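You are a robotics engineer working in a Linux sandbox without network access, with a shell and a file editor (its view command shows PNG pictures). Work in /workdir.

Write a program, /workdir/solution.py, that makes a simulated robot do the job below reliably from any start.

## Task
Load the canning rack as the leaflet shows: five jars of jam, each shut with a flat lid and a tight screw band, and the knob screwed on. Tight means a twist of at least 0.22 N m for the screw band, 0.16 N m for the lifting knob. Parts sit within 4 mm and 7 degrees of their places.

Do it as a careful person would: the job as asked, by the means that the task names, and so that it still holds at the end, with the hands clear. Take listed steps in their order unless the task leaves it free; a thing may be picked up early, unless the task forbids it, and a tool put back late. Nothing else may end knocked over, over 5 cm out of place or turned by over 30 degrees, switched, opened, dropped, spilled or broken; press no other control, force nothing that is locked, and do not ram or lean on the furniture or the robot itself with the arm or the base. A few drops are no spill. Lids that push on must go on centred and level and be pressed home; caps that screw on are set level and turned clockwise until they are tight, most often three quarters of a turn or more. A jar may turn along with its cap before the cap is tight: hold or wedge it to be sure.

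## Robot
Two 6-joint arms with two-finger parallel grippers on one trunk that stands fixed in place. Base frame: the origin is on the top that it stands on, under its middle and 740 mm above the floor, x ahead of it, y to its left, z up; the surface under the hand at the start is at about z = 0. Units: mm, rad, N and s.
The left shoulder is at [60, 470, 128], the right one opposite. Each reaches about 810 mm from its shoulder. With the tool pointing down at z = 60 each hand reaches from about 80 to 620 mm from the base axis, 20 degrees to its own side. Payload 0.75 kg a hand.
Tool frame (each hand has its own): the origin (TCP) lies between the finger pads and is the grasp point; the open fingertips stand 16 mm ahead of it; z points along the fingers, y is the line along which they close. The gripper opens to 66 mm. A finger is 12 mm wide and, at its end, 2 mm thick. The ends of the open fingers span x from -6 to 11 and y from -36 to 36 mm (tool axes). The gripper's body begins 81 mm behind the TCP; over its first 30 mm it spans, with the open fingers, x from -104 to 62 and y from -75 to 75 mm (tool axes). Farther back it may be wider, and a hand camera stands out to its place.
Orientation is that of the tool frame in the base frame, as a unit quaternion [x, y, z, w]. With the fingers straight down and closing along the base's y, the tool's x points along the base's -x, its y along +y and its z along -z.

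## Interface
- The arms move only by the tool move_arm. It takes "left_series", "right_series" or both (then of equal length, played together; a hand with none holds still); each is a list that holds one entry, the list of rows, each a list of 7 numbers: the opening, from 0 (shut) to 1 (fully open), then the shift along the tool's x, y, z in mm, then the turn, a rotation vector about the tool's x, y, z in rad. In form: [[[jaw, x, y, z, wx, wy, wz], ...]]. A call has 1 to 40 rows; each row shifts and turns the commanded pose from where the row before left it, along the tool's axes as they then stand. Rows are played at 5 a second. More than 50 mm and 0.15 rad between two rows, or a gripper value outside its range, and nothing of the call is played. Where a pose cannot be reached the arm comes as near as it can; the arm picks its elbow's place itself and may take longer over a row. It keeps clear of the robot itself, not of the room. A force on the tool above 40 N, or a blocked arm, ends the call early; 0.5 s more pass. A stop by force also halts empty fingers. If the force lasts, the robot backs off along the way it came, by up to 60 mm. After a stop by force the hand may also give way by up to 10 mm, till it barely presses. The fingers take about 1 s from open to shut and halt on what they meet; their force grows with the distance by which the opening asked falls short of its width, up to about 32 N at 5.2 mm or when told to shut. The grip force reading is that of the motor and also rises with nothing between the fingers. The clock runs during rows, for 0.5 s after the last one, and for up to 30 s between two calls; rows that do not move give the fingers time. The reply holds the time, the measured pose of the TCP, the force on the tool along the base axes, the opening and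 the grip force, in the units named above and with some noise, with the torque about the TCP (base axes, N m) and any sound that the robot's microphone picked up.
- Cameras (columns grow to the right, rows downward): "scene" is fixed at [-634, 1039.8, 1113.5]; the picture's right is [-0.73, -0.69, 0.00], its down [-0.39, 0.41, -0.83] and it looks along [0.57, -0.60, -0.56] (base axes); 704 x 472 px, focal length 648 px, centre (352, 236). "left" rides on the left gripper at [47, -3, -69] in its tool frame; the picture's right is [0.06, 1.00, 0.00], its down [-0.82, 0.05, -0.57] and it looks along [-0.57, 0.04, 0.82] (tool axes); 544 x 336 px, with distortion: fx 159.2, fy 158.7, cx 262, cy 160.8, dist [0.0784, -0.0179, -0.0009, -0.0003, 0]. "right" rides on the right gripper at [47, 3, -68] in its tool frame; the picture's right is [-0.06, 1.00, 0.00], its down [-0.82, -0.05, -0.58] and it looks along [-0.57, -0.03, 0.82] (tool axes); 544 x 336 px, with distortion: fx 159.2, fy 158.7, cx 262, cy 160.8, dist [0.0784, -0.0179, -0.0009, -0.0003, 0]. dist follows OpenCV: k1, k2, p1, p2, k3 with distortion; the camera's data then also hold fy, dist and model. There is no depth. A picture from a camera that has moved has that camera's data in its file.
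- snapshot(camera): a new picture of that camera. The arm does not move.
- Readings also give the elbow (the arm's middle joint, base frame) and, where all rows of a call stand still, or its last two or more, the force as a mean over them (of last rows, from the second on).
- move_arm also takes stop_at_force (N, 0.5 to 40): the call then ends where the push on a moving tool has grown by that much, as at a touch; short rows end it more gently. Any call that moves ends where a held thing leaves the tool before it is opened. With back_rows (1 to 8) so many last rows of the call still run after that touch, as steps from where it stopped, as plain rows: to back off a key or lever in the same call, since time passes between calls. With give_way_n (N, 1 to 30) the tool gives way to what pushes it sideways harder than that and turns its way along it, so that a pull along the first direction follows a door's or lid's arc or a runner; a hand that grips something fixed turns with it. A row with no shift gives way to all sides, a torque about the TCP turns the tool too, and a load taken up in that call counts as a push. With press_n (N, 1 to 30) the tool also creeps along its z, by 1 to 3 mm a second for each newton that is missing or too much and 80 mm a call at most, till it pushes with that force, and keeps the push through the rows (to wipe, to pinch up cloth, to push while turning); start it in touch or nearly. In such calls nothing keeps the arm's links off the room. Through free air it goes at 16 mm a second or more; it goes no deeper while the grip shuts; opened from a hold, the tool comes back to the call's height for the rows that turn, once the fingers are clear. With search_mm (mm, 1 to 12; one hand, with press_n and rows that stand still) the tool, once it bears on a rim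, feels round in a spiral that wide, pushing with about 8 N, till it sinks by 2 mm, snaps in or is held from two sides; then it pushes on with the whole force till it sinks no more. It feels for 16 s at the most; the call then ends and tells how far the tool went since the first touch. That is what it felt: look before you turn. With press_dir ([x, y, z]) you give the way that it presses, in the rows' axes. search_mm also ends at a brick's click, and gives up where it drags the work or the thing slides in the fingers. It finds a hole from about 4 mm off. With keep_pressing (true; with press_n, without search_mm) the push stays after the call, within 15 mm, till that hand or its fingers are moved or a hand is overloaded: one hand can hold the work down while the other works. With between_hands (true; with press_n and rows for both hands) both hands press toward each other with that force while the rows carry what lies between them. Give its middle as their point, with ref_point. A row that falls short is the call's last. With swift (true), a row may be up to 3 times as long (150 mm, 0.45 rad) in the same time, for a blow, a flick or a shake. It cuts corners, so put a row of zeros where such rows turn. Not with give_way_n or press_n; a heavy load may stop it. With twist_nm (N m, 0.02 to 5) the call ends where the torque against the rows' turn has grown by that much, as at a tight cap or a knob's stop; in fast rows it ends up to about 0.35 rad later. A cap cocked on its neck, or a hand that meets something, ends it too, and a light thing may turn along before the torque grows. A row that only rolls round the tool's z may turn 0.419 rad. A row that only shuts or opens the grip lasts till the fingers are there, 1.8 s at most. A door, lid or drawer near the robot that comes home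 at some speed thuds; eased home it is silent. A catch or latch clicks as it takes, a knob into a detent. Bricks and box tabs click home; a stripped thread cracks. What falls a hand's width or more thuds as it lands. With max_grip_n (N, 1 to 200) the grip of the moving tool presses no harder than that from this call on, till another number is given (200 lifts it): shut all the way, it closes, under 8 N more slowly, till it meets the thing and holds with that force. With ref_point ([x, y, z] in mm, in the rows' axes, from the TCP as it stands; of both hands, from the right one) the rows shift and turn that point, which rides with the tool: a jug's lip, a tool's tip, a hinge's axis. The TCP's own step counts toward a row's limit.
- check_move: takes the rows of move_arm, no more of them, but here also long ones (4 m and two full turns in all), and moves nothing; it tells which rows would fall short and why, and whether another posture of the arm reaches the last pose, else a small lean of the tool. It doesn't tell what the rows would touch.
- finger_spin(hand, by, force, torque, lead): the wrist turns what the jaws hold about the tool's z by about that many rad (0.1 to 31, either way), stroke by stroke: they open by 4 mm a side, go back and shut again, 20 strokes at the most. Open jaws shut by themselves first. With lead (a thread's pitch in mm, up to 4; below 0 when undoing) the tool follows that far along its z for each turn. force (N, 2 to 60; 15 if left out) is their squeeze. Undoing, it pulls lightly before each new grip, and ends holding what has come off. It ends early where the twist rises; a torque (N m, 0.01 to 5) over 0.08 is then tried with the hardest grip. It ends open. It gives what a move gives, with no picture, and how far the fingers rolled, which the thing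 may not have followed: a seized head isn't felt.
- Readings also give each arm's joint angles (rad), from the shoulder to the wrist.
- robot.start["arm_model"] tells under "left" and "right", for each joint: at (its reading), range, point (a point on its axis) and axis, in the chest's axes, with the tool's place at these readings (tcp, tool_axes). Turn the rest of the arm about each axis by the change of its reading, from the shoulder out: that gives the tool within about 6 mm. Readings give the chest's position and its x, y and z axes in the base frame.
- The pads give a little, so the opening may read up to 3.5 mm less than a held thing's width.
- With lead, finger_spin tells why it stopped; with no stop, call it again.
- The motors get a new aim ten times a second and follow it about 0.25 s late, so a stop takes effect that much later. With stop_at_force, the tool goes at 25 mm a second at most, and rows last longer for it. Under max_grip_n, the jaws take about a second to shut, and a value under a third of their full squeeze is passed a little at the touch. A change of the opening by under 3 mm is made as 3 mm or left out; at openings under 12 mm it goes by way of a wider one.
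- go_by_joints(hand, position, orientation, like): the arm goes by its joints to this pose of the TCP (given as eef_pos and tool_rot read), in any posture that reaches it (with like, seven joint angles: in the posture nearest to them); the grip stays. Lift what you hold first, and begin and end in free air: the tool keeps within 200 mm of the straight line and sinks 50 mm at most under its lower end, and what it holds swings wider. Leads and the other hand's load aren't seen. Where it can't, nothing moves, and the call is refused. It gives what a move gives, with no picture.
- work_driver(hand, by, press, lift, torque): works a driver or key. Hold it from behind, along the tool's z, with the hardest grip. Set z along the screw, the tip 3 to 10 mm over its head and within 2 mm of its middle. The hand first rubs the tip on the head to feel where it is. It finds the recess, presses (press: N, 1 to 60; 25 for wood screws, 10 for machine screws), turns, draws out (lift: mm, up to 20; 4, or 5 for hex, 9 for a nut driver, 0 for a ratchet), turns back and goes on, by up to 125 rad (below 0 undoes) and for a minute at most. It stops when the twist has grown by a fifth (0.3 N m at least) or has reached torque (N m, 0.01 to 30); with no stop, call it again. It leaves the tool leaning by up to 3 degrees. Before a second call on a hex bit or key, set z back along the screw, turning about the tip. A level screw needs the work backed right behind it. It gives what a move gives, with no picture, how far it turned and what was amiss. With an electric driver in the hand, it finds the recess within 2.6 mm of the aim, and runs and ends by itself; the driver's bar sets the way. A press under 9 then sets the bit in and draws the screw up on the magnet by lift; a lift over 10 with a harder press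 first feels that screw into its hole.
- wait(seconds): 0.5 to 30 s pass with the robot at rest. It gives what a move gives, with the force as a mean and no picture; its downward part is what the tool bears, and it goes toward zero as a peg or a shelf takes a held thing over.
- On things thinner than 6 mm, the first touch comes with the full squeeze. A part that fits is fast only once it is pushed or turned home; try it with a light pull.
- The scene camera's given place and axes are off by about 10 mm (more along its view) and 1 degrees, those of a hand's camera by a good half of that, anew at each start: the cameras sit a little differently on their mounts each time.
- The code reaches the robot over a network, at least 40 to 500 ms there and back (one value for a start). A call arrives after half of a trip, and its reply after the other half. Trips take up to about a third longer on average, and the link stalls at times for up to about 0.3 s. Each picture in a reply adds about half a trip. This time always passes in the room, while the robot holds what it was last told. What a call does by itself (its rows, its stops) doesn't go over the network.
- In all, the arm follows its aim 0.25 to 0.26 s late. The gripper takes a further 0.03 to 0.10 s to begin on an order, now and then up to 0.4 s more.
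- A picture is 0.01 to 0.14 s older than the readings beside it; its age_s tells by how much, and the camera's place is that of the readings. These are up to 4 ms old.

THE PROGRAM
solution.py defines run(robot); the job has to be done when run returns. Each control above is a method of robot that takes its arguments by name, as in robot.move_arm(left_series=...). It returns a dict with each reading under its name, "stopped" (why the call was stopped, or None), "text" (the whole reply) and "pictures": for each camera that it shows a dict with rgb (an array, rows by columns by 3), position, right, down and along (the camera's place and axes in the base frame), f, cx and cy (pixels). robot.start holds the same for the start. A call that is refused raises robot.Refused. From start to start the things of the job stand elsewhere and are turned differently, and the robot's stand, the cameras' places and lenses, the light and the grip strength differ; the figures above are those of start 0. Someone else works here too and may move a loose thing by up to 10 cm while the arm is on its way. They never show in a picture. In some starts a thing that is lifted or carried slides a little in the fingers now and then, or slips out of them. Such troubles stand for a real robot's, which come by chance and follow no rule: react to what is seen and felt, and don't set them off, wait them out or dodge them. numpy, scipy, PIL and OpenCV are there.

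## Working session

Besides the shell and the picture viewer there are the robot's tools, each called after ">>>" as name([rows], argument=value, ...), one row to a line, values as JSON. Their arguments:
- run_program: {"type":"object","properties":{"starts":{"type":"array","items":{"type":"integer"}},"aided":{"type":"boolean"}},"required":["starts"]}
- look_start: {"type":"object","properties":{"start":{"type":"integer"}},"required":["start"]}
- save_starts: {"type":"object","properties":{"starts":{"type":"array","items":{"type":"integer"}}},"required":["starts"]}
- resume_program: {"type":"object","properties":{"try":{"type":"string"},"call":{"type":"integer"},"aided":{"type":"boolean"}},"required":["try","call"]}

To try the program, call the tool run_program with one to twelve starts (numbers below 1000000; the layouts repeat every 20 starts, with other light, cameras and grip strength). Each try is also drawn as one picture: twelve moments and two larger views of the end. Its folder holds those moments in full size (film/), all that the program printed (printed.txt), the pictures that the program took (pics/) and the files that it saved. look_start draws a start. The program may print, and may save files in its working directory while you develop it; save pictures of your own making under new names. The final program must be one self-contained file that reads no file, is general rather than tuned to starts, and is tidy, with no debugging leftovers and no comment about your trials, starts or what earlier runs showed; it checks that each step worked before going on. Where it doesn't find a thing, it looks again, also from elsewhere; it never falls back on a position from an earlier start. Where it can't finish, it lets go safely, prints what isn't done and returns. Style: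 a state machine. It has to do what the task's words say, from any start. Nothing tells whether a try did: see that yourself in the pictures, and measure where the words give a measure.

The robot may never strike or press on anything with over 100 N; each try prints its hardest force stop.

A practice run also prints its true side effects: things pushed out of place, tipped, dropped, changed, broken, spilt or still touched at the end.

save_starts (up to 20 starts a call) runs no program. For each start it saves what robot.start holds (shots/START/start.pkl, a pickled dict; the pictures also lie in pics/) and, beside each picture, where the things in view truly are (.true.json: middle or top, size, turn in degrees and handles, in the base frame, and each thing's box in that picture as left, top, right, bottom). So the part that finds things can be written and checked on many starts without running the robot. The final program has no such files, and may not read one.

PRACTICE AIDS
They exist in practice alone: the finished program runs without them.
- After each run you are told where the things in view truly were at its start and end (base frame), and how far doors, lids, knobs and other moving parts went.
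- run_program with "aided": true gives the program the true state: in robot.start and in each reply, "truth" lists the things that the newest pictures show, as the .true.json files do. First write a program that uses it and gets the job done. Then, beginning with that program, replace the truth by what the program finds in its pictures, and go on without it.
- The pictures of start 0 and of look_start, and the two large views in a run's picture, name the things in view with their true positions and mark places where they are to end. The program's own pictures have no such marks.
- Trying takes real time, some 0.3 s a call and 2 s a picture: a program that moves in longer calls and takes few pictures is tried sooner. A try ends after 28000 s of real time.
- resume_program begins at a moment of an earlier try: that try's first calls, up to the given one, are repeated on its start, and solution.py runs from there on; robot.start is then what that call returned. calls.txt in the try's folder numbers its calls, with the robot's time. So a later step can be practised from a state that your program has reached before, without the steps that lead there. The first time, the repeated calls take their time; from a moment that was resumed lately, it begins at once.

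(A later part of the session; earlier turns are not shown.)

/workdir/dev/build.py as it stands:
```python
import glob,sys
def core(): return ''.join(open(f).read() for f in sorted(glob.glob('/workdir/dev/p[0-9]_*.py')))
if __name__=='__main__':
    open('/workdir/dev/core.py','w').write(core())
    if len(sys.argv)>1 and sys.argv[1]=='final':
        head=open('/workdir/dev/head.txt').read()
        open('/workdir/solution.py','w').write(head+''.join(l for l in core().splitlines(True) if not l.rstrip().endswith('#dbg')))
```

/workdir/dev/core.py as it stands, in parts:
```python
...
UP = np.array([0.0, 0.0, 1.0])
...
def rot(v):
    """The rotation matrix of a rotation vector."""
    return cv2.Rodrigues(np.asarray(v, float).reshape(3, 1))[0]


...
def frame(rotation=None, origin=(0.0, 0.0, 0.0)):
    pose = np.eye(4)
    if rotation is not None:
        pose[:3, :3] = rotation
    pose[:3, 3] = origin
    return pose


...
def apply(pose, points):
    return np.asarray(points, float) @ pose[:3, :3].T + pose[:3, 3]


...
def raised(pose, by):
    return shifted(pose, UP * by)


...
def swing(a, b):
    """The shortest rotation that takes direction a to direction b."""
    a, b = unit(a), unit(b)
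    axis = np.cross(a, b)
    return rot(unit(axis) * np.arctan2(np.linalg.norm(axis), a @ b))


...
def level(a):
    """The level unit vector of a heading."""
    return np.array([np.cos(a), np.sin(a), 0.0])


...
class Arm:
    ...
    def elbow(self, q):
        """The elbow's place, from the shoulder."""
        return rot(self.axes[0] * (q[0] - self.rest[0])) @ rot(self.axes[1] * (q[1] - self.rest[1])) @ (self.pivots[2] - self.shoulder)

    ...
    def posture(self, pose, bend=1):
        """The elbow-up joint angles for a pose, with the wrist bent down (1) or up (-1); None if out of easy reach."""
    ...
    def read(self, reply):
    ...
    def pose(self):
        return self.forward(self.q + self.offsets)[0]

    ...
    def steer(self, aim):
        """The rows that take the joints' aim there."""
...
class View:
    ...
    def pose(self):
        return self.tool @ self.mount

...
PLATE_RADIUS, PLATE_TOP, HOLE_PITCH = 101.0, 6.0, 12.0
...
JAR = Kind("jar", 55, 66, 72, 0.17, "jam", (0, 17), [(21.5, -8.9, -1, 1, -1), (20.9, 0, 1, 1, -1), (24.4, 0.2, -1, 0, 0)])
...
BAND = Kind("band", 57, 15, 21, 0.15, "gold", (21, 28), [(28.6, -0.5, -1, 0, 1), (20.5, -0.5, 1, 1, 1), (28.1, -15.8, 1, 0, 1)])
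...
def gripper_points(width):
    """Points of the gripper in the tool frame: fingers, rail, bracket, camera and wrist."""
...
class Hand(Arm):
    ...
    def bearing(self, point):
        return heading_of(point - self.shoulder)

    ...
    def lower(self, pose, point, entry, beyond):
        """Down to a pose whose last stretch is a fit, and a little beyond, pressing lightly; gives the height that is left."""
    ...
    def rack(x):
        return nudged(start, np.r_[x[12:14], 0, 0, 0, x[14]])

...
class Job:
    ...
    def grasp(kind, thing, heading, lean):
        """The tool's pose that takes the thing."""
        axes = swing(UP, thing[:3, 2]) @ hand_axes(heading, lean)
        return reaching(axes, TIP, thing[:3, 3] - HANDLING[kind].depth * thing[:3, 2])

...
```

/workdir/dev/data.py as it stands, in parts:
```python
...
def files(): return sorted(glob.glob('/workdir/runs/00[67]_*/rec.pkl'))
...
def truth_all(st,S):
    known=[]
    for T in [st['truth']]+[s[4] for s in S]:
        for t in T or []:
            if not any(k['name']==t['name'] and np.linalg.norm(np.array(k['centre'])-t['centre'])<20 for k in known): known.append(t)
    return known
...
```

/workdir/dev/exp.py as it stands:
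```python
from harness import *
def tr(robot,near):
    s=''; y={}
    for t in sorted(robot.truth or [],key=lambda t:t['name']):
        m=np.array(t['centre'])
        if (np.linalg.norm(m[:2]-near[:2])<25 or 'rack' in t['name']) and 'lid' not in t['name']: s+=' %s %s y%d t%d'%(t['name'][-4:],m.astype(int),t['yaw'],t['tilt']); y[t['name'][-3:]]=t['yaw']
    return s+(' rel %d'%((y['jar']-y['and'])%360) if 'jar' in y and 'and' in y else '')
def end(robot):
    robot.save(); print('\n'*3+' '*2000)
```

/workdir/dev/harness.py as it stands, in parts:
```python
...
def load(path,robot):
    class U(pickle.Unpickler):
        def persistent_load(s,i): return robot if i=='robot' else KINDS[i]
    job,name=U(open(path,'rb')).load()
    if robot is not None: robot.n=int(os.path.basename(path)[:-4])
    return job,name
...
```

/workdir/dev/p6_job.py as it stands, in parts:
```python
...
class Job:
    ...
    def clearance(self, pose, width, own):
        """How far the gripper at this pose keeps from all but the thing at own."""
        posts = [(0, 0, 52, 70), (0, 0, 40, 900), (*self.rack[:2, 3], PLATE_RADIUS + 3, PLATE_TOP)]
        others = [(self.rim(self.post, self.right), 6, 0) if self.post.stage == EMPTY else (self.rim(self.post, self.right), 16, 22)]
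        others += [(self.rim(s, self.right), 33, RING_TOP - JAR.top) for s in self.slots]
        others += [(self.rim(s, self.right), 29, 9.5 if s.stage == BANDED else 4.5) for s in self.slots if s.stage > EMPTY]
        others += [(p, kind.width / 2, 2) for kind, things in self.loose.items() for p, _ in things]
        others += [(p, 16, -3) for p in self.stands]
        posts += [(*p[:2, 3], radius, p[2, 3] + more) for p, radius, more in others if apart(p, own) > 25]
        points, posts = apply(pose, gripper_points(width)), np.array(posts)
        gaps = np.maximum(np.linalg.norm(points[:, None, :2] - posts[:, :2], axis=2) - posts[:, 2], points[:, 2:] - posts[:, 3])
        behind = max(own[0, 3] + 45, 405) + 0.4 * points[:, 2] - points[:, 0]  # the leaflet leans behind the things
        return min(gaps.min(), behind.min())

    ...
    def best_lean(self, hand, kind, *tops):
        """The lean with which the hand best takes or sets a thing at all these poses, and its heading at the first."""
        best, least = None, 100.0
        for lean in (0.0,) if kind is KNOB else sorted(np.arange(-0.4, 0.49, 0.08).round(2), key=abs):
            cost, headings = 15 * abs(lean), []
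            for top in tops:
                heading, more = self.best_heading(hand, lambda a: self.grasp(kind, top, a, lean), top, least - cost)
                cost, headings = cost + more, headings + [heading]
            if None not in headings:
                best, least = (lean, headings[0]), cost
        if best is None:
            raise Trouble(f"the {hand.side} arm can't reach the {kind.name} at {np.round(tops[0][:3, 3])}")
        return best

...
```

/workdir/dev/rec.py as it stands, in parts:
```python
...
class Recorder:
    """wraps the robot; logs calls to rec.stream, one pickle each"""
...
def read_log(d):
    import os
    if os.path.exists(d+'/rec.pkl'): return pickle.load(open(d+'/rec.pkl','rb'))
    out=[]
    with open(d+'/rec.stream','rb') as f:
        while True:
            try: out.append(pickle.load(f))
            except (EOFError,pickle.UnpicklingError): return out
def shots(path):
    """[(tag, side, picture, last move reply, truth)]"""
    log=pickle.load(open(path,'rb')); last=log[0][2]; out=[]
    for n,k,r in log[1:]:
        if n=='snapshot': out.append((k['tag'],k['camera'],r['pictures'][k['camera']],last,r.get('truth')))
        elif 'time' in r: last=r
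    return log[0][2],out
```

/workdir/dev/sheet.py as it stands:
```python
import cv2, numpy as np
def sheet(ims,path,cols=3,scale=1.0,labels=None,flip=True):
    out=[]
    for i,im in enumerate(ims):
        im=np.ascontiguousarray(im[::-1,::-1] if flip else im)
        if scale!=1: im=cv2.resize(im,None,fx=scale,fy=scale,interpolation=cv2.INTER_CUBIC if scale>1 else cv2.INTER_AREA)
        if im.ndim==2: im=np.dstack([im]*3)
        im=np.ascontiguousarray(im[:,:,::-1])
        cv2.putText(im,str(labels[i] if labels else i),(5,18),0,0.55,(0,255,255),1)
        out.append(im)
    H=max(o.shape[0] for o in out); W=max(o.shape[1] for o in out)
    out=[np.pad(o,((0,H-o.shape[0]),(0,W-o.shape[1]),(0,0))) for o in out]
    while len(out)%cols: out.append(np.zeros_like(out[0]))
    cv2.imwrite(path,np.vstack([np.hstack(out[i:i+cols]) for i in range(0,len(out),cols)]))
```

```bash
cd /workdir; cat > dev/t2.py <<'E'
from exp import *
from rec import read_log
job,_=load('/workdir/runs/017_start67/ck/211.pkl',None)
h=job.right; log=read_log('/workdir/runs/017_start67'); ims=[]
print(h.limits.T, h.offsets)
for n,k,r in log:
    if 209<=k.get('n',0)<=222:
        if n=='snapshot': ims.append(r['pictures']['right']['rgb']); continue
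        h.read(r); print(k['n'],len(k['right_series'][0]),h.pose[:3,3],h.q.round(3),r['right_contact_force'],r['stopped'],[l for l in r['text'].split('\n') if 'short' in l or 'clear' in l or 'near' in l])
E
python3 dev/t2.py 2>&1 | cut -c1-330
```

```text
[[-3.05 -1.82  0.03 -3.05 -1.83 -3.05]
 [ 3.05  1.22  3.11  3.05  2.2   3.05]] [-0.    0.    0.   -0.01  0.03  0.01]
210 26 [ 186.94 -366.85  167.09] [ 0.25 -0.57  2.34  0.36  1.52 -2.09] [6.5, 1.5, 3.4] None []
212 4 [ 175.69 -369.72  115.55] [ 0.44 -0.52  2.46  0.23  1.35 -1.93] [0.8, 0.9, 5.2] None []
214 3 [ 182.5  -370.13   93.54] [ 0.3  -0.68  2.64  0.35  1.11 -2.18] [5.6, 1.6, 2.6] None []
215 4 [ 185.93 -369.77   77.96] [ 0.29 -0.64  2.68  0.37  1.03 -2.24] [-0.1, 0.6, 4.9] None ["right hand out of reach, approached as far as the arm can: row 2 (row 2: the arm would meet the robot's body; short by 11.0 mm and 0.017 rad)"]
216 6 [ 185.08 -369.7    75.81] [ 0.29 -0.63  2.68  0.37  1.03 -2.24] [-1.0, -0.5, 4.4] None ["right hand out of reach, approached as far as the arm can: row 2 (row 2: the arm would meet the robot's body; short by 4.0 mm and 0.017 rad)"]
217 6 [ 185.01 -369.71   75.75] [ 0.29 -0.63  2.68  0.37  1.03 -2.24] [-1.4, -0.4, 3.4] None ["right hand out of reach, approached as far as the arm can: row 2 (row 2: the arm would meet the robot's body; short by 4.0 mm and 0.017 rad)"]
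218 6 [ 184.81 -369.8    75.55] [ 0.29 -0.63  2.68  0.37  1.03 -2.24] [-1.6, -0.7, 3.5] None ["right hand out of reach, approached as far as the arm can: row 2 (row 2: the arm would meet the robot's body; short by 4.0 mm and 0.017 rad)"]
219 6 [ 184.68 -369.79   75.46] [ 0.29 -0.63  2.68  0.37  1.03 -2.24] [-0.8, 0.6, 3.6] None ["right hand out of reach, approached as far as the arm can: row 2 (row 2: the arm would meet the robot's body; short by 5.0 mm and 0.017 rad)"]
220 6 [ 184.7  -369.93   75.35] [ 0.29 -0.63  2.68  0.37  1.03 -2.24] [-1.4, 0.7, 2.5] None ["right hand out of reach, approached as far as the arm can: row 2 (row 2: the arm would meet the robot's body; short by 5.0 mm and 0.017 rad)"]
221 3 [ 185.05 -370.03   75.3 ] [ 0.29 -0.63  2.68  0.37  1.03 -2.24] [4.0, 0.9, 4.1] None []
Traceback (most recent call last):
  File "/workdir/dev/t2.py", line 9, in <module>
    h.read(r); print(k['n'],len(k['right_series'][0]),h.pose[:3,3],h.q.round(3),r['right_contact_force'],r['stopped'],[l for l in r['text'].split('\n') if 'short' in l or 'clear' in l or 'near' in l])
                                ~^^^^^^^^^^^^^^^^
KeyError: 'right_series'
```

```bash
cd /workdir; python3 - <<'E'
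import sys,glob; sys.path.insert(0,'dev')
from rec import *
import numpy as np
for d in sorted(glob.glob('runs/01[67]_*')):
    log=read_log(d); m=[]
    for i,(n,k,r) in enumerate(log):
        if 'right_elbow' in r:
            m.append(r['right_elbow'])
            if r.get('stopped'): print(d,i,r['stopped'][:70],r['right_elbow'],r['right_eef_pos'],r['right_contact_force'],r['left_contact_force'])
    m=np.array(m); print(d,'min elbow y',m[m[:,1].argmin()])
    del log
E
python3 - <<'E'
import sys,pickle; sys.path.insert(0,'/workdir/dev')
from sheet import sheet
ims=[pickle.load(open('/workdir/shots/%d/start.pkl'%i,'rb'))['pictures']['scene']['rgb'] for i in range(20)]
sheet(ims,'/workdir/v/a.png',5,0.5,flip=False)
E
```

```text
runs/016_start42 min elbow y [ -27.9 -516.1  417.1]
runs/016_start43 244 stopped in row 4 (left hand): the held thing left the tool; the comman [-29.9, -514.1, 417.0] [242.3, -380.6, 232.6] [0.3, 1.3, 0.0] [1.6, -1.5, 0.7]
runs/016_start43 min elbow y [ -29.9 -514.1  417. ]
runs/016_start47 64 stopped in row 3 (right hand): the held thing left the tool; the comma [62.9, -466.1, 434.0] [231.0, -218.4, 177.0] [-1.0, -0.3, 0.5] [1.1, 0.0, 0.2]
runs/016_start47 min elbow y [ -45. -552.  403.]
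runs/016_start51 115 stopped in row 18 (right hand): the arm was blocked (upper arm on some [1.8, -530.9, 422.1] [207.2, -317.9, 172.1] [-2.0, -4.8, -4.1] [-0.9, -0.1, -0.7]
runs/016_start51 141 stopped in row 10 (right hand): the arm was blocked (upper arm on some [-0.0, -531.1, 422.1] [203.1, -325.7, 159.8] [-0.5, -1.2, -2.2] [0.2, -0.5, 0.0]
runs/016_start51 min elbow y [  -0.  -531.1  422.1]
runs/016_start54 195 stopped in row 6 (right hand): the force on the tool passed its limit  [86.1, -322.0, 394.0] [141.0, -65.0, 69.2] [0.7, -3.3, -2.5] [-0.8, -0.3, 0.1]
runs/016_start54 200 stopped in row 9 (right hand): the force on the tool passed its limit  [86.9, -324.0, 396.1] [145.8, -61.9, 73.8] [-0.1, 0.8, -9.2] [0.6, -0.2, -0.5]
runs/016_start54 215 stopped in row 7 (right hand): the force on the tool passed its limit  [83.9, -331.0, 399.0] [142.2, -60.5, 86.2] [-2.0, -3.9, 0.2] [-0.2, -1.2, 0.4]
runs/016_start54 223 stopped in row 7 (right hand): the force on the tool passed its limit  [84.1, -328.1, 398.0] [143.2, -57.4, 86.0] [-1.6, -3.4, 1.5] [-0.2, 0.5, -0.3]
runs/016_start54 265 stopped in row 6 (right hand): the force on the tool passed its limit  [86.2, -320.9, 394.0] [139.9, -62.0, 69.0] [-0.6, -3.4, -0.4] [-0.1, 0.3, 0.0]
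runs/016_start54 295 stopped in row 8 (right hand): the force on the tool passed its limit  [87.0, -320.1, 392.9] [147.4, -56.2, 73.5] [0.6, 1.3, -9.5] [-0.3, -0.5, 0.3]
runs/016_start54 341 stopped in row 5 (right hand): the force on the tool passed its limit  [85.9, -318.0, 392.0] [140.7, -60.2, 69.5] [-0.7, -2.4, -2.2] [0.7, -0.1, -0.3]
runs/016_start54 min elbow y [ -14.  -557.2  411.9]
runs/017_start1001 min elbow y [  39.1 -511.9  430. ]
runs/017_start1005 min elbow y [  36.2 -513.9  429.9]
runs/017_start62 min elbow y [  36.  -515.9  428.8]
runs/017_start63 min elbow y [  36.1 -514.   430.1]
runs/017_start67 min elbow y [ -52.2 -517.   409. ]
runs/017_start71 min elbow y [ -28.1 -514.2  418. ]
runs/017_start74 min elbow y [  16.1 -521.1  426. ]
```

View /workdir/v/a.png

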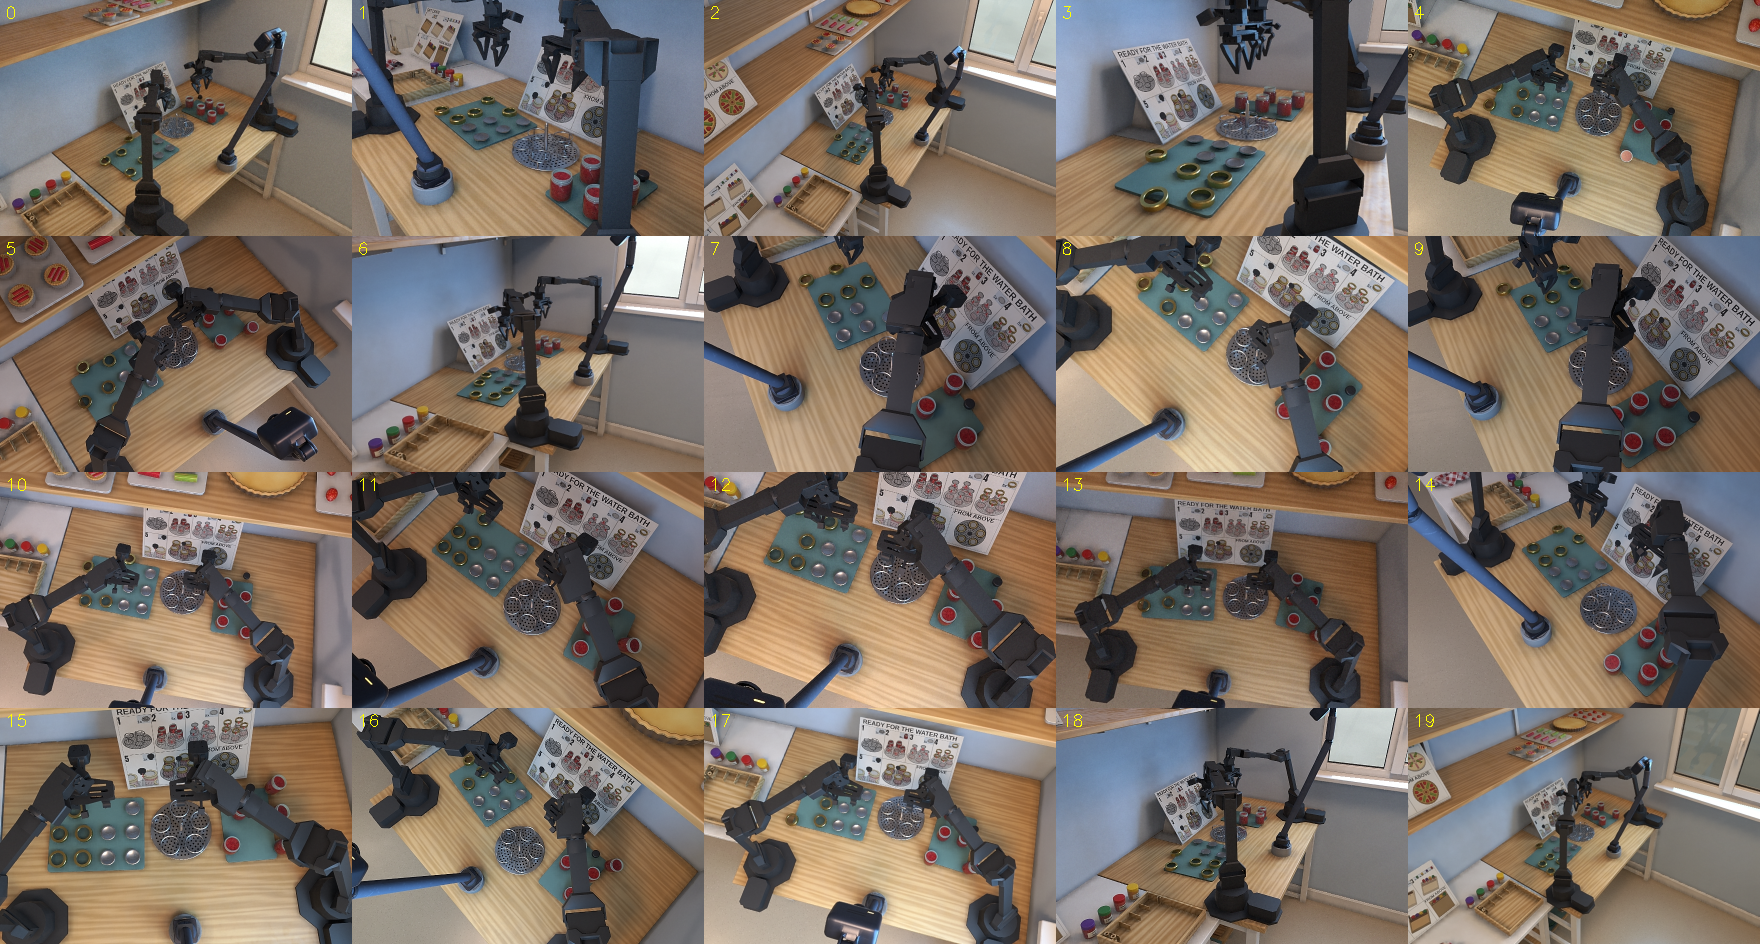

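```bash
cd /workdir
cat > solution.py <<'E'
import sys,os; sys.path.insert(0,'/workdir/dev')
from exp import *
def run(robot):
    robot=Recorder(robot); job,_=load('/workdir/runs/017_start67/ck/211.pkl',robot)
    core.ELBOW_ROOM=500
    try:
        hand=job.right; rng=np.random.default_rng(1); out=[]
        while len(out)<140:
            a=rng.uniform(-0.2,1.3); r=rng.uniform(110,200)
            top=frame(rot(np.r_[rng.normal(size=2)*0.12,0]),hand.shoulder*[1,1,0]+r*level(a)+rng.choice([72,72,30])*UP)
            pose=job.grasp(JAR if top[2,3]>50 else KNOB,top,rng.uniform(-3.1,3.1),rng.uniform(-0.6,0.6))
            q=hand.posture(pose); qh=hand.posture(raised(pose,110))
            if q is None or qh is None: continue
            p=apply(pose,gripper_points(66)); d=np.hypot(*(p-hand.shoulder)[:,:2].T)
            if d[p[:,2]<260].min()>125: continue
            aim=hand.aim.copy(); rows=[]
            for t in np.linspace(0,1,7)[1:]: rows+=hand.steer(aim+t*(qh-hand.offsets-aim))
            rows+=hand.steer(q-hand.offsets); hand.aim=aim
            if len(rows)>40: continue
            r=robot.check_move(right_series=[[[float(v) for v in row] for row in rows]])
            out.append((pose,q,len(rows),r['text']))
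        pickle.dump(out,open('map.pkl','wb')); print(r.keys(),r['text'])
    except Exception: traceback.print_exc(file=sys.stdout)
    print('='*3000)
E
```

```text
(no output)
```

>>> resume_program(try="017_start67", call=211, aided=true)

```text
start 67: the program ran to its end; ended at 360 s after 140 calls; force stops 0; side effects: none; picture: runs/019_start67/film.png
truly, at the start (base frame, mm): canning rack middle [325.0, -65.0, 50.0], turned -90.0 degrees; canning jar middle [233.0, -224.0, 41.0], turned 124.0 degrees; flat lid middle [238.0, 107.0, 19.0], turned 88.0 degrees; canning jar middle [335.0, -242.0, 41.0], turned 92.0 degrees; flat lid middle [322.0, 104.0, 19.0], turned 88.0 degrees; canning jar middle [446.0, -219.0, 41.0], turned 176.0 degrees; flat lid middle [406.0, 100.0, 19.0], turned 88.0 degrees; canning jar middle [199.0, -365.0, 38.0], turned -142.0 degrees; flat lid middle [242.0, 189.0, 19.0], turned 88.0 degrees; canning jar middle [384.0, -366.0, 41.0], turned 69.0 degrees; flat lid middle [326.0, 186.0, 19.0], turned 88.0 degrees; screw band middle [245.0, 271.0, 16.0], turned 88.0 degrees; screw band middle [329.0, 268.0, 16.0], turned 88.0 degrees; screw band middle [413.0, 279.0, 16.0], turned -151.0 degrees; screw band middle [218.0, 394.0, 12.0], turned -47.0 degrees; screw band middle [337.0, 390.0, 15.0], turned 128.0 degrees
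truly, at the end (base frame, mm): canning rack middle [211.0, -41.0, 50.0], turned -113.0 degrees; canning jar middle [258.0, 11.0, 39.0], turned 135.0 degrees; flat lid middle [238.0, 107.0, 19.0], turned 88.0 degrees; canning jar middle [177.0, 19.0, 39.0], turned -172.0 degrees; flat lid middle [322.0, 104.0, 19.0], turned 88.0 degrees; canning jar middle [275.0, -67.0, 39.0], turned -132.0 degrees; flat lid middle [406.0, 100.0, 19.0], turned 88.0 degrees; canning jar middle [198.0, -365.0, 38.0], turned -142.0 degrees; flat lid middle [242.0, 189.0, 19.0], turned 88.0 degrees; canning jar middle [144.0, -57.0, 39.0], turned 118.0 degrees; flat lid middle [326.0, 186.0, 19.0], turned 88.0 degrees; screw band middle [245.0, 271.0, 16.0], turned 88.0 degrees; screw band middle [329.0, 268.0, 16.0], turned 88.0 degrees; screw band middle [413.0, 279.0, 16.0], turned -151.0 degrees; screw band middle [218.0, 394.0, 12.0], turned -47.0 degrees; screw band middle [337.0, 390.0, 15.0], turned 128.0 degrees
===================================================================================================================================================================================================================================================================================================================================================================================================================================================================================================================================================================================================================================================================================================================================================================================================================================================================================================================================================================================================================================================================================================================================================================================================================================================================================================================================================================================================================================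================================================================================================================================================================================================================================================================================================================================================================================================================================================================================================================================================================================================================================================================================================================================================================================================================================================================================================================================================================================================================================================================================================================================================================
```

```bash
cd /workdir; cat > dev/t3.py <<'E'
from exp import *
import re
job,_=load('/workdir/runs/017_start67/ck/211.pkl',None); hand=job.right
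out=pickle.load(open('/workdir/runs/019_start67/map.pkl','rb'))
print(Counter(re.sub(r'[\d.]+','N',t)[:150] for *_,t in out).most_common(6))
R=[]
for pose,q,n,t in out:
    bad=bool(re.search(r'\b%d\b'%n,t)) and 'body' in t
    p=apply(pose,gripper_points(66))-hand.shoulder*[1,1,0]; d=np.hypot(*p[:,:2].T)
    R.append([bad]+[d[p[:,2]<H].min() for H in (100,140,180,220,260)]+[np.linalg.norm(p-[0,0,128],axis=1).min(),q[2]])
R=np.array(R); print(R[:,0].sum())
for k in range(1,8): print(k,np.sort(R[R[:,0]>0,k])[-8:],np.sort(R[R[:,0]==0,k])[:8])
E
python3 dev/t3.py 2>&1 | cut -c1-1200
```

```text
[('every row is in reach', 69), ("right hand would fall short: row N (row N: the arm would meet the robot's body; short by N mm and N rad; no clear posture reaches the last pose from h", 37), ("right hand would fall short: row N, N (row N: the arm would meet the robot's body; short by N mm and N rad; no clear posture reaches the last pose fro", 32), ("right hand would fall short: row N (row N: the arm would meet the robot's body; short by N mm and N rad; another posture of the arm reaches the last p", 1), ("right hand would fall short: row N, N, N (row N: the arm would meet the robot's body; short by N mm and N rad; no clear posture reaches the last pose ", 1)]
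71.0
1 [101.96 102.27 102.79 104.1  104.59 105.54 108.23 112.34] [ 88.73  90.18 100.56 102.67 102.82 103.82 105.21 106.32]
2 [ 95.61  96.43  96.58  98.31  99.68 100.69 101.96 103.05] [79.54 82.16 82.78 85.86 87.65 88.17 88.42 88.73]
3 [ 92.92  93.21  93.29  96.58  98.31 100.69 101.96 103.05] [63.65 74.94 75.09 82.16 82.78 83.5  85.86 86.39]
4 [ 92.91  92.92  93.29  96.58  98.31 100.69 101.96 103.05] [63.65 73.62 74.94 82.16 82.78 83.5  85.07 85.86]
5 [ 92.91  92.92  93.29  96.58  98.31 100.69 101.96 103.05] [63.65 73.62 74.94 82.16 82.78 83.5  85.07 85.86]
6 [ 94.27  94.62  95.05  96.58  99.69 100.71 103.26 112.81] [79.54 80.   80.3  82.22 83.61 85.86 87.59 88.37]
7 [2.74 2.74 2.75 2.75 2.75 2.76 2.78 2.78] [2.39 2.4  2.45 2.45 2.46 2.46 2.48 2.49]
```

```bash
cd /workdir; cat >> dev/t3.py <<'E'
bad=R[:,0]>0
def sep(v):
    ts=np.sort(v); e=[(np.sum((v<t)!=bad),t) for t in ts]; return min(e)
res=[]
for pose_pts,name in [(np.array([[x,y,z],[x,-y,z]]),(x,y,z)) for x in(-60,-30,0,30,60) for y in (0,30,50,75) for z in (15,-20,-50,-80,-110,-150)]:
    for H in (40,80,128,180,400):
        v=[]
        for pose,*_ in out:
            p=apply(pose,pose_pts)-hand.shoulder*[1,1,0]; v.append(np.hypot(np.hypot(*p[:,:2].T),np.maximum(p[:,2]-H,0)).min())
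        res.append((*sep(np.array(v)),name,H))
res.sort(key=lambda t:t[0]); print(res[:10])
g=gripper_points(66)
for (pose,q,n,t),b in zip(out,bad):
    p=apply(pose,g)-hand.shoulder*[1,1,0]; d=np.hypot(np.hypot(*p[:,:2].T),np.maximum(p[:,2]-128,0)); k=d.argmin()
    if (b and d[k]>92) or (not b and d[k]<90): print(b,round(d[k]),g[k].round(),p[k].round(),q.round(2),re.findall(r'short by [\d.]+',t))
E
python3 dev/t3.py 2>&1 | tail -n +10 | cut -c1-900
```

```text
[(np.int64(5), np.float64(151.99473183850117), (0, 30, -50), 40), (np.int64(6), np.float64(140.18162931897788), (0, 30, -50), 80), (np.int64(8), np.float64(138.22584967783627), (0, 30, -50), 128), (np.int64(8), np.float64(138.22584967783627), (0, 30, -50), 180), (np.int64(8), np.float64(138.22584967783627), (0, 30, -50), 400), (np.int64(11), np.float64(146.82918124207657), (0, 30, -80), 80), (np.int64(11), np.float64(143.83207834208588), (0, 50, -50), 40), (np.int64(12), np.float64(138.96709536215627), (0, 30, -20), 40), (np.int64(12), np.float64(143.69032602507292), (0, 30, -80), 128), (np.int64(12), np.float64(128.2870046172443), (0, 50, -20), 40)]
False 90 [-106.  -25.  -94.] [ 82. -15. 161.] [ 0.16 -0.19  2.54 -0.12  1.14  2.81] []
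True 103 [-28.  75. -81.] [ 97.  34. 121.] [ 0.46 -0.29  2.6   0.18  0.99 -2.42] ['short by 5.0']
False 88 [ 62. -16. -57.] [ 63.  62. 119.] [ 0.5  -0.48  2.65  0.21  1.08  0.11] []
False 89 [ 62.  16. -57.] [71. 53. 95.] [ 0.83 -0.44  2.7   0.05  0.96 -0.65] []
False 80 [-106.  -25.  -94.] [ 31.  55. 176.] [ 1.22 -0.35  2.56 -0.09  1.18  2.93] []
False 82 [ 62. -16. -57.] [ 25.  78. 125.] [ 1.25 -0.45  2.62 -0.03  1.15  0.34] []
True 93 [-28.  67. -56.] [ 91. -20. 109.] [-0.62 -0.08  2.57  0.56  1.33 -2.78] ['short by 19.0']
False 80 [-106.   25.  -94.] [ 13.  78. 137.] [ 1.14 -0.46  2.62  0.    0.84 -2.73] []
True 92 [-106.   25.  -94.] [ 38.  56. 191.] [ 0.72 -0.24  2.54  0.14  1.32 -2.93] ['short by 9.0']
False 86 [ 62.  16. -57.] [ 86.  -5. 127.] [-0.03 -0.38  2.59 -0.08  1.19 -0.1 ] []
False 84 [ 62.  16. -88.] [ 81.  15. 140.] [ 0.25 -0.61  2.71  0.    0.95 -0.34] []
False 88 [-106.  -25.  -94.] [ 85. -13. 147.] [ 0.35 -0.29  2.59 -0.1   0.99  2.66] []
True 102 [  8. -35.  16.] [54. 87. 31.] [ 0.92 -0.06  2.49  0.15  1.24  0.71] ['short by 23.0']
True 101 [ 62.  16. -57.] [101.  -4. 126.] [ 0.44 -0.24  2.58 -0.43  1.24  0.06] ['short by 6.0']
True 95 [ 22. -75. -81.] [ 66.  66. 148.] [ 0.92 -0.3   2.56 -0.32  1.2   1.72] ['short by 22.0']
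True 97 [-28.  67. -56.] [ 95.  15. 129.] [ 0.09 -0.17  2.51  0.27  1.32 -2.49] ['short by 6.0']
True 93 [ 22.  75. -81.] [ 25.  89. 134.] [ 0.9  -0.56  2.68 -0.1   1.01 -0.61] ['short by 3.0']
True 94 [ 22.  75. -99.] [ 75.  56. 139.] [ 0.1  -0.45  2.71  0.23  0.9  -1.04] ['short by 17.0']
False 88 [ 62. -16. -88.] [ 66.  58. 115.] [ 0.78 -0.53  2.76 -0.01  0.79  0.18] []
True 98 [ 62.  16. -57.] [ 94.  27. 101.] [ 0.69 -0.39  2.68 -0.16  0.98 -0.5 ] ['short by 13.0']
False 88 [ -28.   75. -108.] [ 65.  57. 141.] [ 0.68 -0.55  2.71 -0.32  0.82 -1.38] []
False 80 [-106.  -25.  -94.] [ 30.  69. 157.] [ 1.   -0.38  2.57  0.18  1.02  2.77] []
True 94 [ -8. -75. -81.] [ 53.  75. 147.] [ 1.14 -0.38  2.59 -0.25  1.12  1.92] ['short by 6.0']
```

```bash
cd /workdir; cat dev/nomtest2.py | head -40; cat > dev/t4.py <<'E'
from data import *
import json
A={}
for f in files():
    n=int(f.split('start')[1].split('/')[0])%20
    st,S=shots(f); T=truth_all(st,S); A[n]=T
pickle.dump(A,open('/workdir/dev/layouts.pkl','wb'))
for n,T in sorted(A.items()):
    j=sorted([(round(np.hypot(t['centre'][0]-60,abs(t['centre'][1])-470)),t['name'][-4:],t['centre'][:2],t['tilt']) for t in T if 'rack' not in t['name']])
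    print(n,len(T),j[:2],j[-1])
E
python3 dev/t4.py
```

```text
from data import *
d,side=sys.argv[1:3]
log=pickle.load(open(d+'/rec.pkl','rb')); st=log[0][2]
a=Arm(Fake(st),side); nom=inv(a.tool)@camera_pose(st['pictures'][side])
last=st
for i,(n,k,r) in enumerate(log[1:],1):
    if n=='snapshot':
        if k['camera']==side:
            c=camera_pose(r['pictures'][side]); 
            a.read(last); rp=a.forward(a.q)[0]
            e=a.solve(c@inv(nom),a.q)
            D=inv(rp)@c@inv(nom); print(i,k['tag'][:6],'tool',D[:3,3].round(1),'base',difference(c@inv(nom),rp)[:3].round(1),'dq',((e-a.q)*1e3).round(1),'q',a.q.round(2),'w%.0f'%a.width, [k for k in r if k not in('pictures','truth','text')] if i<3 else '')
    elif 'time' in r: last=r
0 16 [(264, 'band', [304.0, 370.0], 0), (271, ' jar', [302.0, -349.0], 0)] (539, ' lid', [459.0, 107.0], 0)
1 17 [(189, 'band', [231.0, 390.0], 0), (229, ' jar', [233.0, -320.0], 0)] (490, ' lid', [395.0, 113.0], 0)
2 16 [(261, 'band', [290.0, 347.0], 0), (262, ' jar', [290.0, -344.0], 0)] (546, ' lid', [469.0, 109.0], 0)
3 16 [(252, ' jar', [260.0, -317.0], 0), (260, 'band', [310.0, 399.0], 0)] (519, ' lid', [465.0, 145.0], 0)
4 16 [(167, 'band', [225.0, 447.0], 13), (230, 'band', [234.0, 320.0], 0)] (465, ' lid', [408.0, 162.0], 0)
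5 17 [(193, ' jar', [229.0, -376.0], 13), (284, 'band', [275.0, 284.0], 0)] (539, ' lid', [459.0, 107.0], 0)
6 17 [(259, ' jar', [275.0, -325.0], 0), (284, 'band', [312.0, 339.0], 0)] (537, ' lid', [454.0, 105.0], 0)
7 16 [(175, ' jar', [200.0, -365.0], 15), (175, 'band', [218.0, 395.0], 10)] (507, ' lid', [406.0, 100.0], 0)
8 16 [(200, ' jar', [246.0, -397.0], 18), (254, 'band', [303.0, 397.0], 14)] (539, ' lid', [459.0, 107.0], 0)
9 17 [(191, 'band', [237.0, 399.0], 9), (271, ' jar', [295.0, -336.0], 0)] (542, ' lid', [454.0, 98.0], 0)
10 17 [(220, ' jar', [242.0, -346.0], 0), (244, 'band', [280.0, 365.0], 0)] (538, ' lid', [454.0, 103.0], 0)
11 18 [(193, 'band', [241.0, 403.0], 0), (199, ' jar', [203.0, -331.0], 0)] (469, ' lid', [409.0, 157.0], 0)
12 16 [(164, ' jar', [187.0, -367.0], 0), (225, 'band', [256.0, 359.0], 0)] (508, ' lid', [416.0, 108.0], 0)
13 17 [(202, ' jar', [243.0, -384.0], 17), (241, 'band', [282.0, 377.0], 0)] (536, ' lid', [462.0, 116.0], 0)
14 16 [(176, ' jar', [177.0, -338.0], 0), (190, 'band', [206.0, 348.0], 0)] (483, ' lid', [368.0, 98.0], 0)
15 16 [(207, 'band', [254.0, 397.0], 0), (214, ' jar', [235.0, -346.0], 12)] (479, ' lid', [410.0, 143.0], 0)
16 17 [(240, 'band', [264.0, 343.0], 0), (243, ' jar', [238.0, -305.0], 0)] (471, ' lid', [399.0, 143.0], 0)
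17 17 [(209, 'band', [267.0, 444.0], 11), (222, ' jar', [242.0, -343.0], 16)] (507, ' lid', [459.0, 157.0], 0)
18 17 [(209, ' jar', [230.0, -348.0], 0), (218, 'band', [238.0, 345.0], 0)] (509, ' lid', [420.0, 110.0], 0)
19 16 [(174, ' jar', [196.0, -362.0], 0), (192, 'band', [230.0, 380.0], 0)] (499, ' lid', [415.0, 119.0], 0)
```

```bash
cd /workdir; cp -r dev/old6 dev/old7 2>/dev/null; cp dev/p[0-9]_*.py dev/old7/; python3 - <<'E'
import re
p='/workdir/dev/p6_job.py'; s=open(p).read()
s=s.replace("""        posts = [(0, 0, 52, 70), (0, 0, 40, 900), (*self.rack[:2, 3], PLATE_RADIUS + 3, PLATE_TOP)]
""","""        posts = [(0, 0, 52, 70), (0, 0, 40, 900), (*self.rack[:2, 3], PLATE_RADIUS + 3, PLATE_TOP)]
        posts += [(*hand.shoulder[:2], 100, 195) for hand in self.hands.values()]
""")
s=s.replace("np.arange(-0.4, 0.49, 0.08).round(2)","np.arange(-0.56, 0.57, 0.08).round(2)")
open(p,'w').write(s)
E
python3 dev/build.py; cat > dev/t5.py <<'E'
from exp import *
A=pickle.load(open('/workdir/dev/layouts.pkl','rb'))
job,_=load('/workdir/runs/017_start67/ck/211.pkl',None)
for k in job.loose: job.loose[k]=[]
for h in job.hands.values(): h.offsets=np.zeros(6)
def test(kind,top):
    job.kind=kind; out=[]
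    job.slot=job.slots[2]
    t=time.time()
    try: lean,heading=job.best_lean(job.hand,kind,top,job.seat)
    except Trouble: return 'NONE %.1fs'%(time.time()-t)
    pose=job.grasp(kind,top,heading,lean); q=job.hand.posture(pose)
    return 'lean %.2f turn %.1f gap %.0f elbow %s %.1fs'%(lean,heading-job.hand.bearing(top[:3,3]),job.clearance(pose,66,top),job.hand.elbow(q).round(),time.time()-t)
for n,T in sorted(A.items()):
    for t in T:
        c=np.array(t['centre'])
        if np.hypot(c[0]-60,abs(c[1])-470)<212:
            kind=JAR if 'jar' in t['name'] else BAND; sh=np.array([60,470*np.sign(c[1]),0])
            for dirn in ([0] if not t['tilt'] else [np.pi,-np.sign(c[1])*-1.57]):
                R=rot(np.cross(UP,level(dirn))*np.radians(t['tilt'])); top=frame(R,c+R[:,2]*kind.height/2)
                print(n,kind.name,c,t['tilt'],dirn,test(kind,top))
E
python3 dev/t5.py
```

```text
1 band [231. 390.  16.] 0 0 lean 0.00 turn 0.0 gap 29 elbow [-26.  12. 305.] 0.0s
4 band [225. 447.  14.] 13 3.141592653589793 lean -0.32 turn 0.0 gap 15 elbow [-25.   4. 305.] 0.5s
4 band [225. 447.  14.] 13 1.57 lean -0.16 turn 0.0 gap 17 elbow [ -6.  -1. 306.] 0.3s
5 jar [ 229. -376.   37.] 13 3.141592653589793 lean -0.16 turn 0.0 gap 30 elbow [-44. -33. 301.] 0.2s
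5 jar [ 229. -376.   37.] 13 -1.57 lean -0.16 turn 0.0 gap 38 elbow [-26.  -8. 305.] 0.5s
7 jar [ 200. -365.   38.] 15 3.141592653589793 lean -0.32 turn 0.0 gap 24 elbow [-25. -26. 304.] 0.3s
7 jar [ 200. -365.   38.] 15 -1.57 lean -0.16 turn 0.0 gap 16 elbow [-54. -22. 300.] 0.7s
7 band [218. 395.  12.] 10 3.141592653589793 lean -0.16 turn 0.0 gap 16 elbow [-32.  19. 304.] 0.3s
7 band [218. 395.  12.] 10 1.57 lean 0.00 turn -0.6 gap 12 elbow [-50.  13. 302.] 0.1s
8 jar [ 246. -397.   39.] 18 3.141592653589793 lean -0.16 turn 0.0 gap 27 elbow [-62. -36. 297.] 0.2s
8 jar [ 246. -397.   39.] 18 -1.57 lean -0.16 turn 0.0 gap 44 elbow [-14.  -1. 306.] 0.6s
9 band [237. 399.  12.] 9 3.141592653589793 lean 0.00 turn 0.0 gap 17 elbow [-49.  24. 301.] 0.0s
9 band [237. 399.  12.] 9 1.57 lean 0.00 turn 0.0 gap 26 elbow [-29.   6. 304.] 0.0s
11 jar [ 203. -331.   41.] 0 0 lean -0.16 turn 0.0 gap 53 elbow [ -4.  -4. 306.] 0.4s
11 band [241. 403.  16.] 0 0 lean 0.00 turn 0.0 gap 34 elbow [-22.   8. 305.] 0.0s
12 jar [ 187. -367.   41.] 0 0 lean -0.16 turn 0.0 gap 17 elbow [-34. -28. 303.] 0.2s
13 jar [ 243. -384.   38.] 17 3.141592653589793 lean -0.16 turn 0.0 gap 31 elbow [-51. -34. 300.] 0.2s
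13 jar [ 243. -384.   38.] 17 -1.57 lean -0.16 turn 0.0 gap 46 elbow [-16.  -3. 305.] 0.6s
14 jar [ 177. -338.   41.] 0 0 lean -0.16 turn 0.0 gap 30 elbow [-20. -22. 304.] 0.3s
14 band [206. 348.  16.] 0 0 lean 0.00 turn 0.0 gap 31 elbow [-20.  17. 305.] 0.0s
15 band [254. 397.  16.] 0 0 lean 0.00 turn 0.0 gap 48 elbow [ -8.   3. 306.] 0.0s
17 band [267. 444.  13.] 11 3.141592653589793 lean 0.00 turn 0.0 gap 31 elbow [-44.   7. 303.] 0.0s
17 band [267. 444.  13.] 11 1.57 lean 0.00 turn 0.0 gap 47 elbow [ -1.  -0. 306.] 0.0s
18 jar [ 230. -348.   41.] 0 0 lean -0.16 turn 0.0 gap 62 elbow [  3.   2. 306.] 0.5s
19 jar [ 196. -362.   41.] 0 0 lean -0.16 turn 0.0 gap 27 elbow [-25. -20. 304.] 0.3s
19 band [230. 380.  16.] 0 0 lean 0.00 turn 0.0 gap 33 elbow [-21.  11. 305.] 0.0s
```

```bash
cd /workdir; cat > dev/t6.py <<'E'
from exp import *
job,_=load('/workdir/runs/017_start67/ck/211.pkl',None)
for k in job.loose: job.loose[k]=[]
hand=job.right
def test(kind,top):
    t=time.time()
    try: lean,heading=job.best_lean(job.hand,kind,top,job.seat)
    except Trouble: return 'NONE %.1fs'%(time.time()-t)
    pose=job.grasp(kind,top,heading,lean); q=job.hand.posture(pose)
    return 'lean %.2f turn %.1f gap %.0f elbow %s %.1fs'%(lean,heading-job.hand.bearing(top[:3,3]),job.clearance(pose,66,top),job.hand.elbow(q).round(),time.time()-t)
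print(job.thing[:3,3],job.thing[:3,2],test(JAR,job.thing))
for p in ((175,-367),(165,-350),(170,-390),(150,-330)):
  for ax in ((-.24,0),(-.2,-.2),(0,-.28),(0,0)):
    print(p,ax,test(JAR,frame(swing(UP,[*ax,1]),[*p,70])))
E
python3 dev/t6.py
```

```text
[ 184.91 -367.07   70.5 ] [-0.24 -0.01  0.97] lean -0.32 turn 0.0 gap 18 elbow [-29. -31. 303.] 0.7s
(175, -367) (-0.24, 0) lean -0.40 turn 0.0 gap 18 elbow [-16. -18. 305.] 0.7s
(175, -367) (-0.2, -0.2) lean -0.48 turn 0.0 gap 19 elbow [-23. -20. 304.] 0.9s
(175, -367) (0, -0.28) lean -0.40 turn 0.0 gap 18 elbow [-20. -12. 305.] 1.2s
(175, -367) (0, 0) lean -0.24 turn 0.0 gap 14 elbow [-22. -19. 304.] 1.2s
(165, -350) (-0.24, 0) lean -0.32 turn 0.0 gap 18 elbow [-18. -28. 304.] 0.9s
(165, -350) (-0.2, -0.2) lean -0.40 turn -0.4 gap 14 elbow [-38. -32. 302.] 0.7s
(165, -350) (0, -0.28) lean -0.32 turn 0.0 gap 15 elbow [-35. -29. 303.] 1.0s
(165, -350) (0, 0) lean -0.24 turn 0.0 gap 19 elbow [-15. -18. 305.] 1.0s
(170, -390) (-0.24, 0) lean -0.56 turn 0.0 gap 13 elbow [ -4.  -3. 306.] 0.7s
(170, -390) (-0.2, -0.2) lean -0.56 turn 0.0 gap 8 elbow [-23. -16. 305.] 0.7s
(170, -390) (0, -0.28) lean -0.56 turn 0.0 gap 14 elbow [  5.   3. 306.] 1.1s
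(170, -390) (0, 0) lean -0.48 turn 0.0 gap 17 elbow [ 14.  10. 305.] 1.3s
(150, -330) (-0.24, 0) lean -0.32 turn 0.0 gap 26 elbow [ -7. -17. 305.] 0.9s
(150, -330) (-0.2, -0.2) lean -0.48 turn 0.0 gap 32 elbow [ -8. -14. 305.] 0.6s
(150, -330) (0, -0.28) lean -0.32 turn -0.2 gap 20 elbow [-29. -30. 303.] 0.8s
(150, -330) (0, 0) lean -0.24 turn 0.0 gap 26 elbow [ -9. -14. 305.] 1.0s
```

```bash
cd /workdir; python3 - <<'E'
import sys; sys.path.insert(0,'dev')
from rec import *
from sheet import sheet
ims=[]
for d,c,side,nm in (('runs/016_start47',64,'right','jar'),('runs/016_start43',244,'left','lid')):
    log=read_log(d); k0=0
    for i,(n,k,r) in enumerate(log):
        if c-5<=i<=c+7:
            print(i,n,k.get('tag'),r.get('time'),r.get(side+'_eef_pos'),r.get(side+'_width'),(r.get('stopped') or '')[:60],[l for l in r['text'].split('\n') if 'sound' in l.lower()],[(t['name'][-4:],t['centre'],t['tilt']) for t in r.get('truth') or [] if nm in t['name']] if n=='snapshot' else '')
            if n=='snapshot' and (i<c or k0<1): ims.append(r['pictures'][side]['rgb']); k0+=i>c
    del log
sheet(ims,'v/a.png',2)
E
```

```text
59 snapshot pick None None None  [] [(' jar', [233.0, -224.0, 41.0], 0), (' jar', [336.0, -242.0, 41.0], 0), (' jar', [446.0, -219.0, 41.0], 0), (' jar', [200.0, -365.0, 38.0], 15), (' jar', [384.0, -366.0, 41.0], 0)]
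60 move_arm pick 92.8 [232.6, -217.4, 68.1] 65.5  [] 
61 move_arm pick 94.5 [232.4, -217.4, 67.3] 53.2  [] 
62 move_arm pick 96.2 [231.1, -218.2, 115.3] 53.2  [] 
63 snapshot pick None None None  [] [(' jar', [232.0, -225.0, 89.0], 1), (' jar', [336.0, -242.0, 41.0], 0), (' jar', [446.0, -219.0, 41.0], 0), (' jar', [200.0, -365.0, 38.0], 15), (' jar', [384.0, -366.0, 41.0], 0)]
64 move_arm place 98.2 [231.0, -218.4, 177.0] 0.0 stopped in row 3 (right hand): the held thing left the tool; [] 
65 move_arm recover 99.0 [231.0, -218.4, 177.0] 0.0  [] 
66 move_arm recover 99.8 [231.0, -218.4, 176.9] 0.0  [] 
67 move_arm find 101.6 [338.8, -238.0, 173.4] 66.1  [] 
68 snapshot find None None None  [] [(' jar', [247.0, -208.0, 41.0], 0), (' jar', [336.0, -242.0, 41.0], 0), (' jar', [446.0, -219.0, 41.0], 0), (' jar', [200.0, -365.0, 38.0], 15), (' jar', [384.0, -366.0, 41.0], 0)]
69 move_arm pick 103.3 [337.9, -234.5, 119.6] 66.1  [] 
70 snapshot pick None None None  [] [(' jar', [247.0, -208.0, 41.0], 0), (' jar', [336.0, -242.0, 41.0], 0), (' jar', [446.0, -219.0, 41.0], 0), (' jar', [200.0, -365.0, 38.0], 15), (' jar', [384.0, -366.0, 41.0], 0)]
71 move_arm pick 105.6 [336.9, -236.3, 67.8] 66.1  [] 
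239 move_arm pick 374.6 [292.6, 147.4, 64.0] 65.8  [] 
240 snapshot pick None None None  [] [(' lid', [297.0, 153.0, 19.0], 0), (' lid', [196.0, -103.0, 74.0], 9), (' lid', [465.0, 145.0, 19.0], 0), (' lid', [300.0, 234.0, 19.0], 0), (' lid', [386.0, 231.0, 19.0], 0)]
241 move_arm pick 376.6 [294.0, 145.8, 36.1] 65.8  [] 
242 move_arm pick 378.0 [296.1, 141.0, 37.9] 65.8  [] 
243 move_arm pick 380.5 [296.4, 140.1, 37.9] 48.7  [] 
244 move_arm pick 383.1 [292.9, 147.0, 69.3] 19.4 stopped in row 4 (left hand): the held thing left the tool;  [] 
245 move_arm recover 384.0 [292.9, 147.0, 69.2] 0.0  [] 
246 move_arm recover 386.5 [292.4, 146.2, 69.9] 66.0  [] 
247 move_arm recover 388.5 [294.3, 146.1, 154.1] 66.0  [] 
248 move_arm recover 389.4 [294.3, 146.0, 154.5] 66.0  [] 
249 move_arm find 391.4 [384.6, 224.4, 147.1] 66.0  [] 
250 snapshot find None None None  [] [(' lid', [302.0, 149.0, 19.0], 0), (' lid', [196.0, -103.0, 74.0], 9), (' lid', [465.0, 145.0, 19.0], 0), (' lid', [300.0, 234.0, 19.0], 0), (' lid', [386.0, 231.0, 19.0], 0)]
251 move_arm pick 393.8 [386.2, 225.5, 64.4] 66.0  [] 
```

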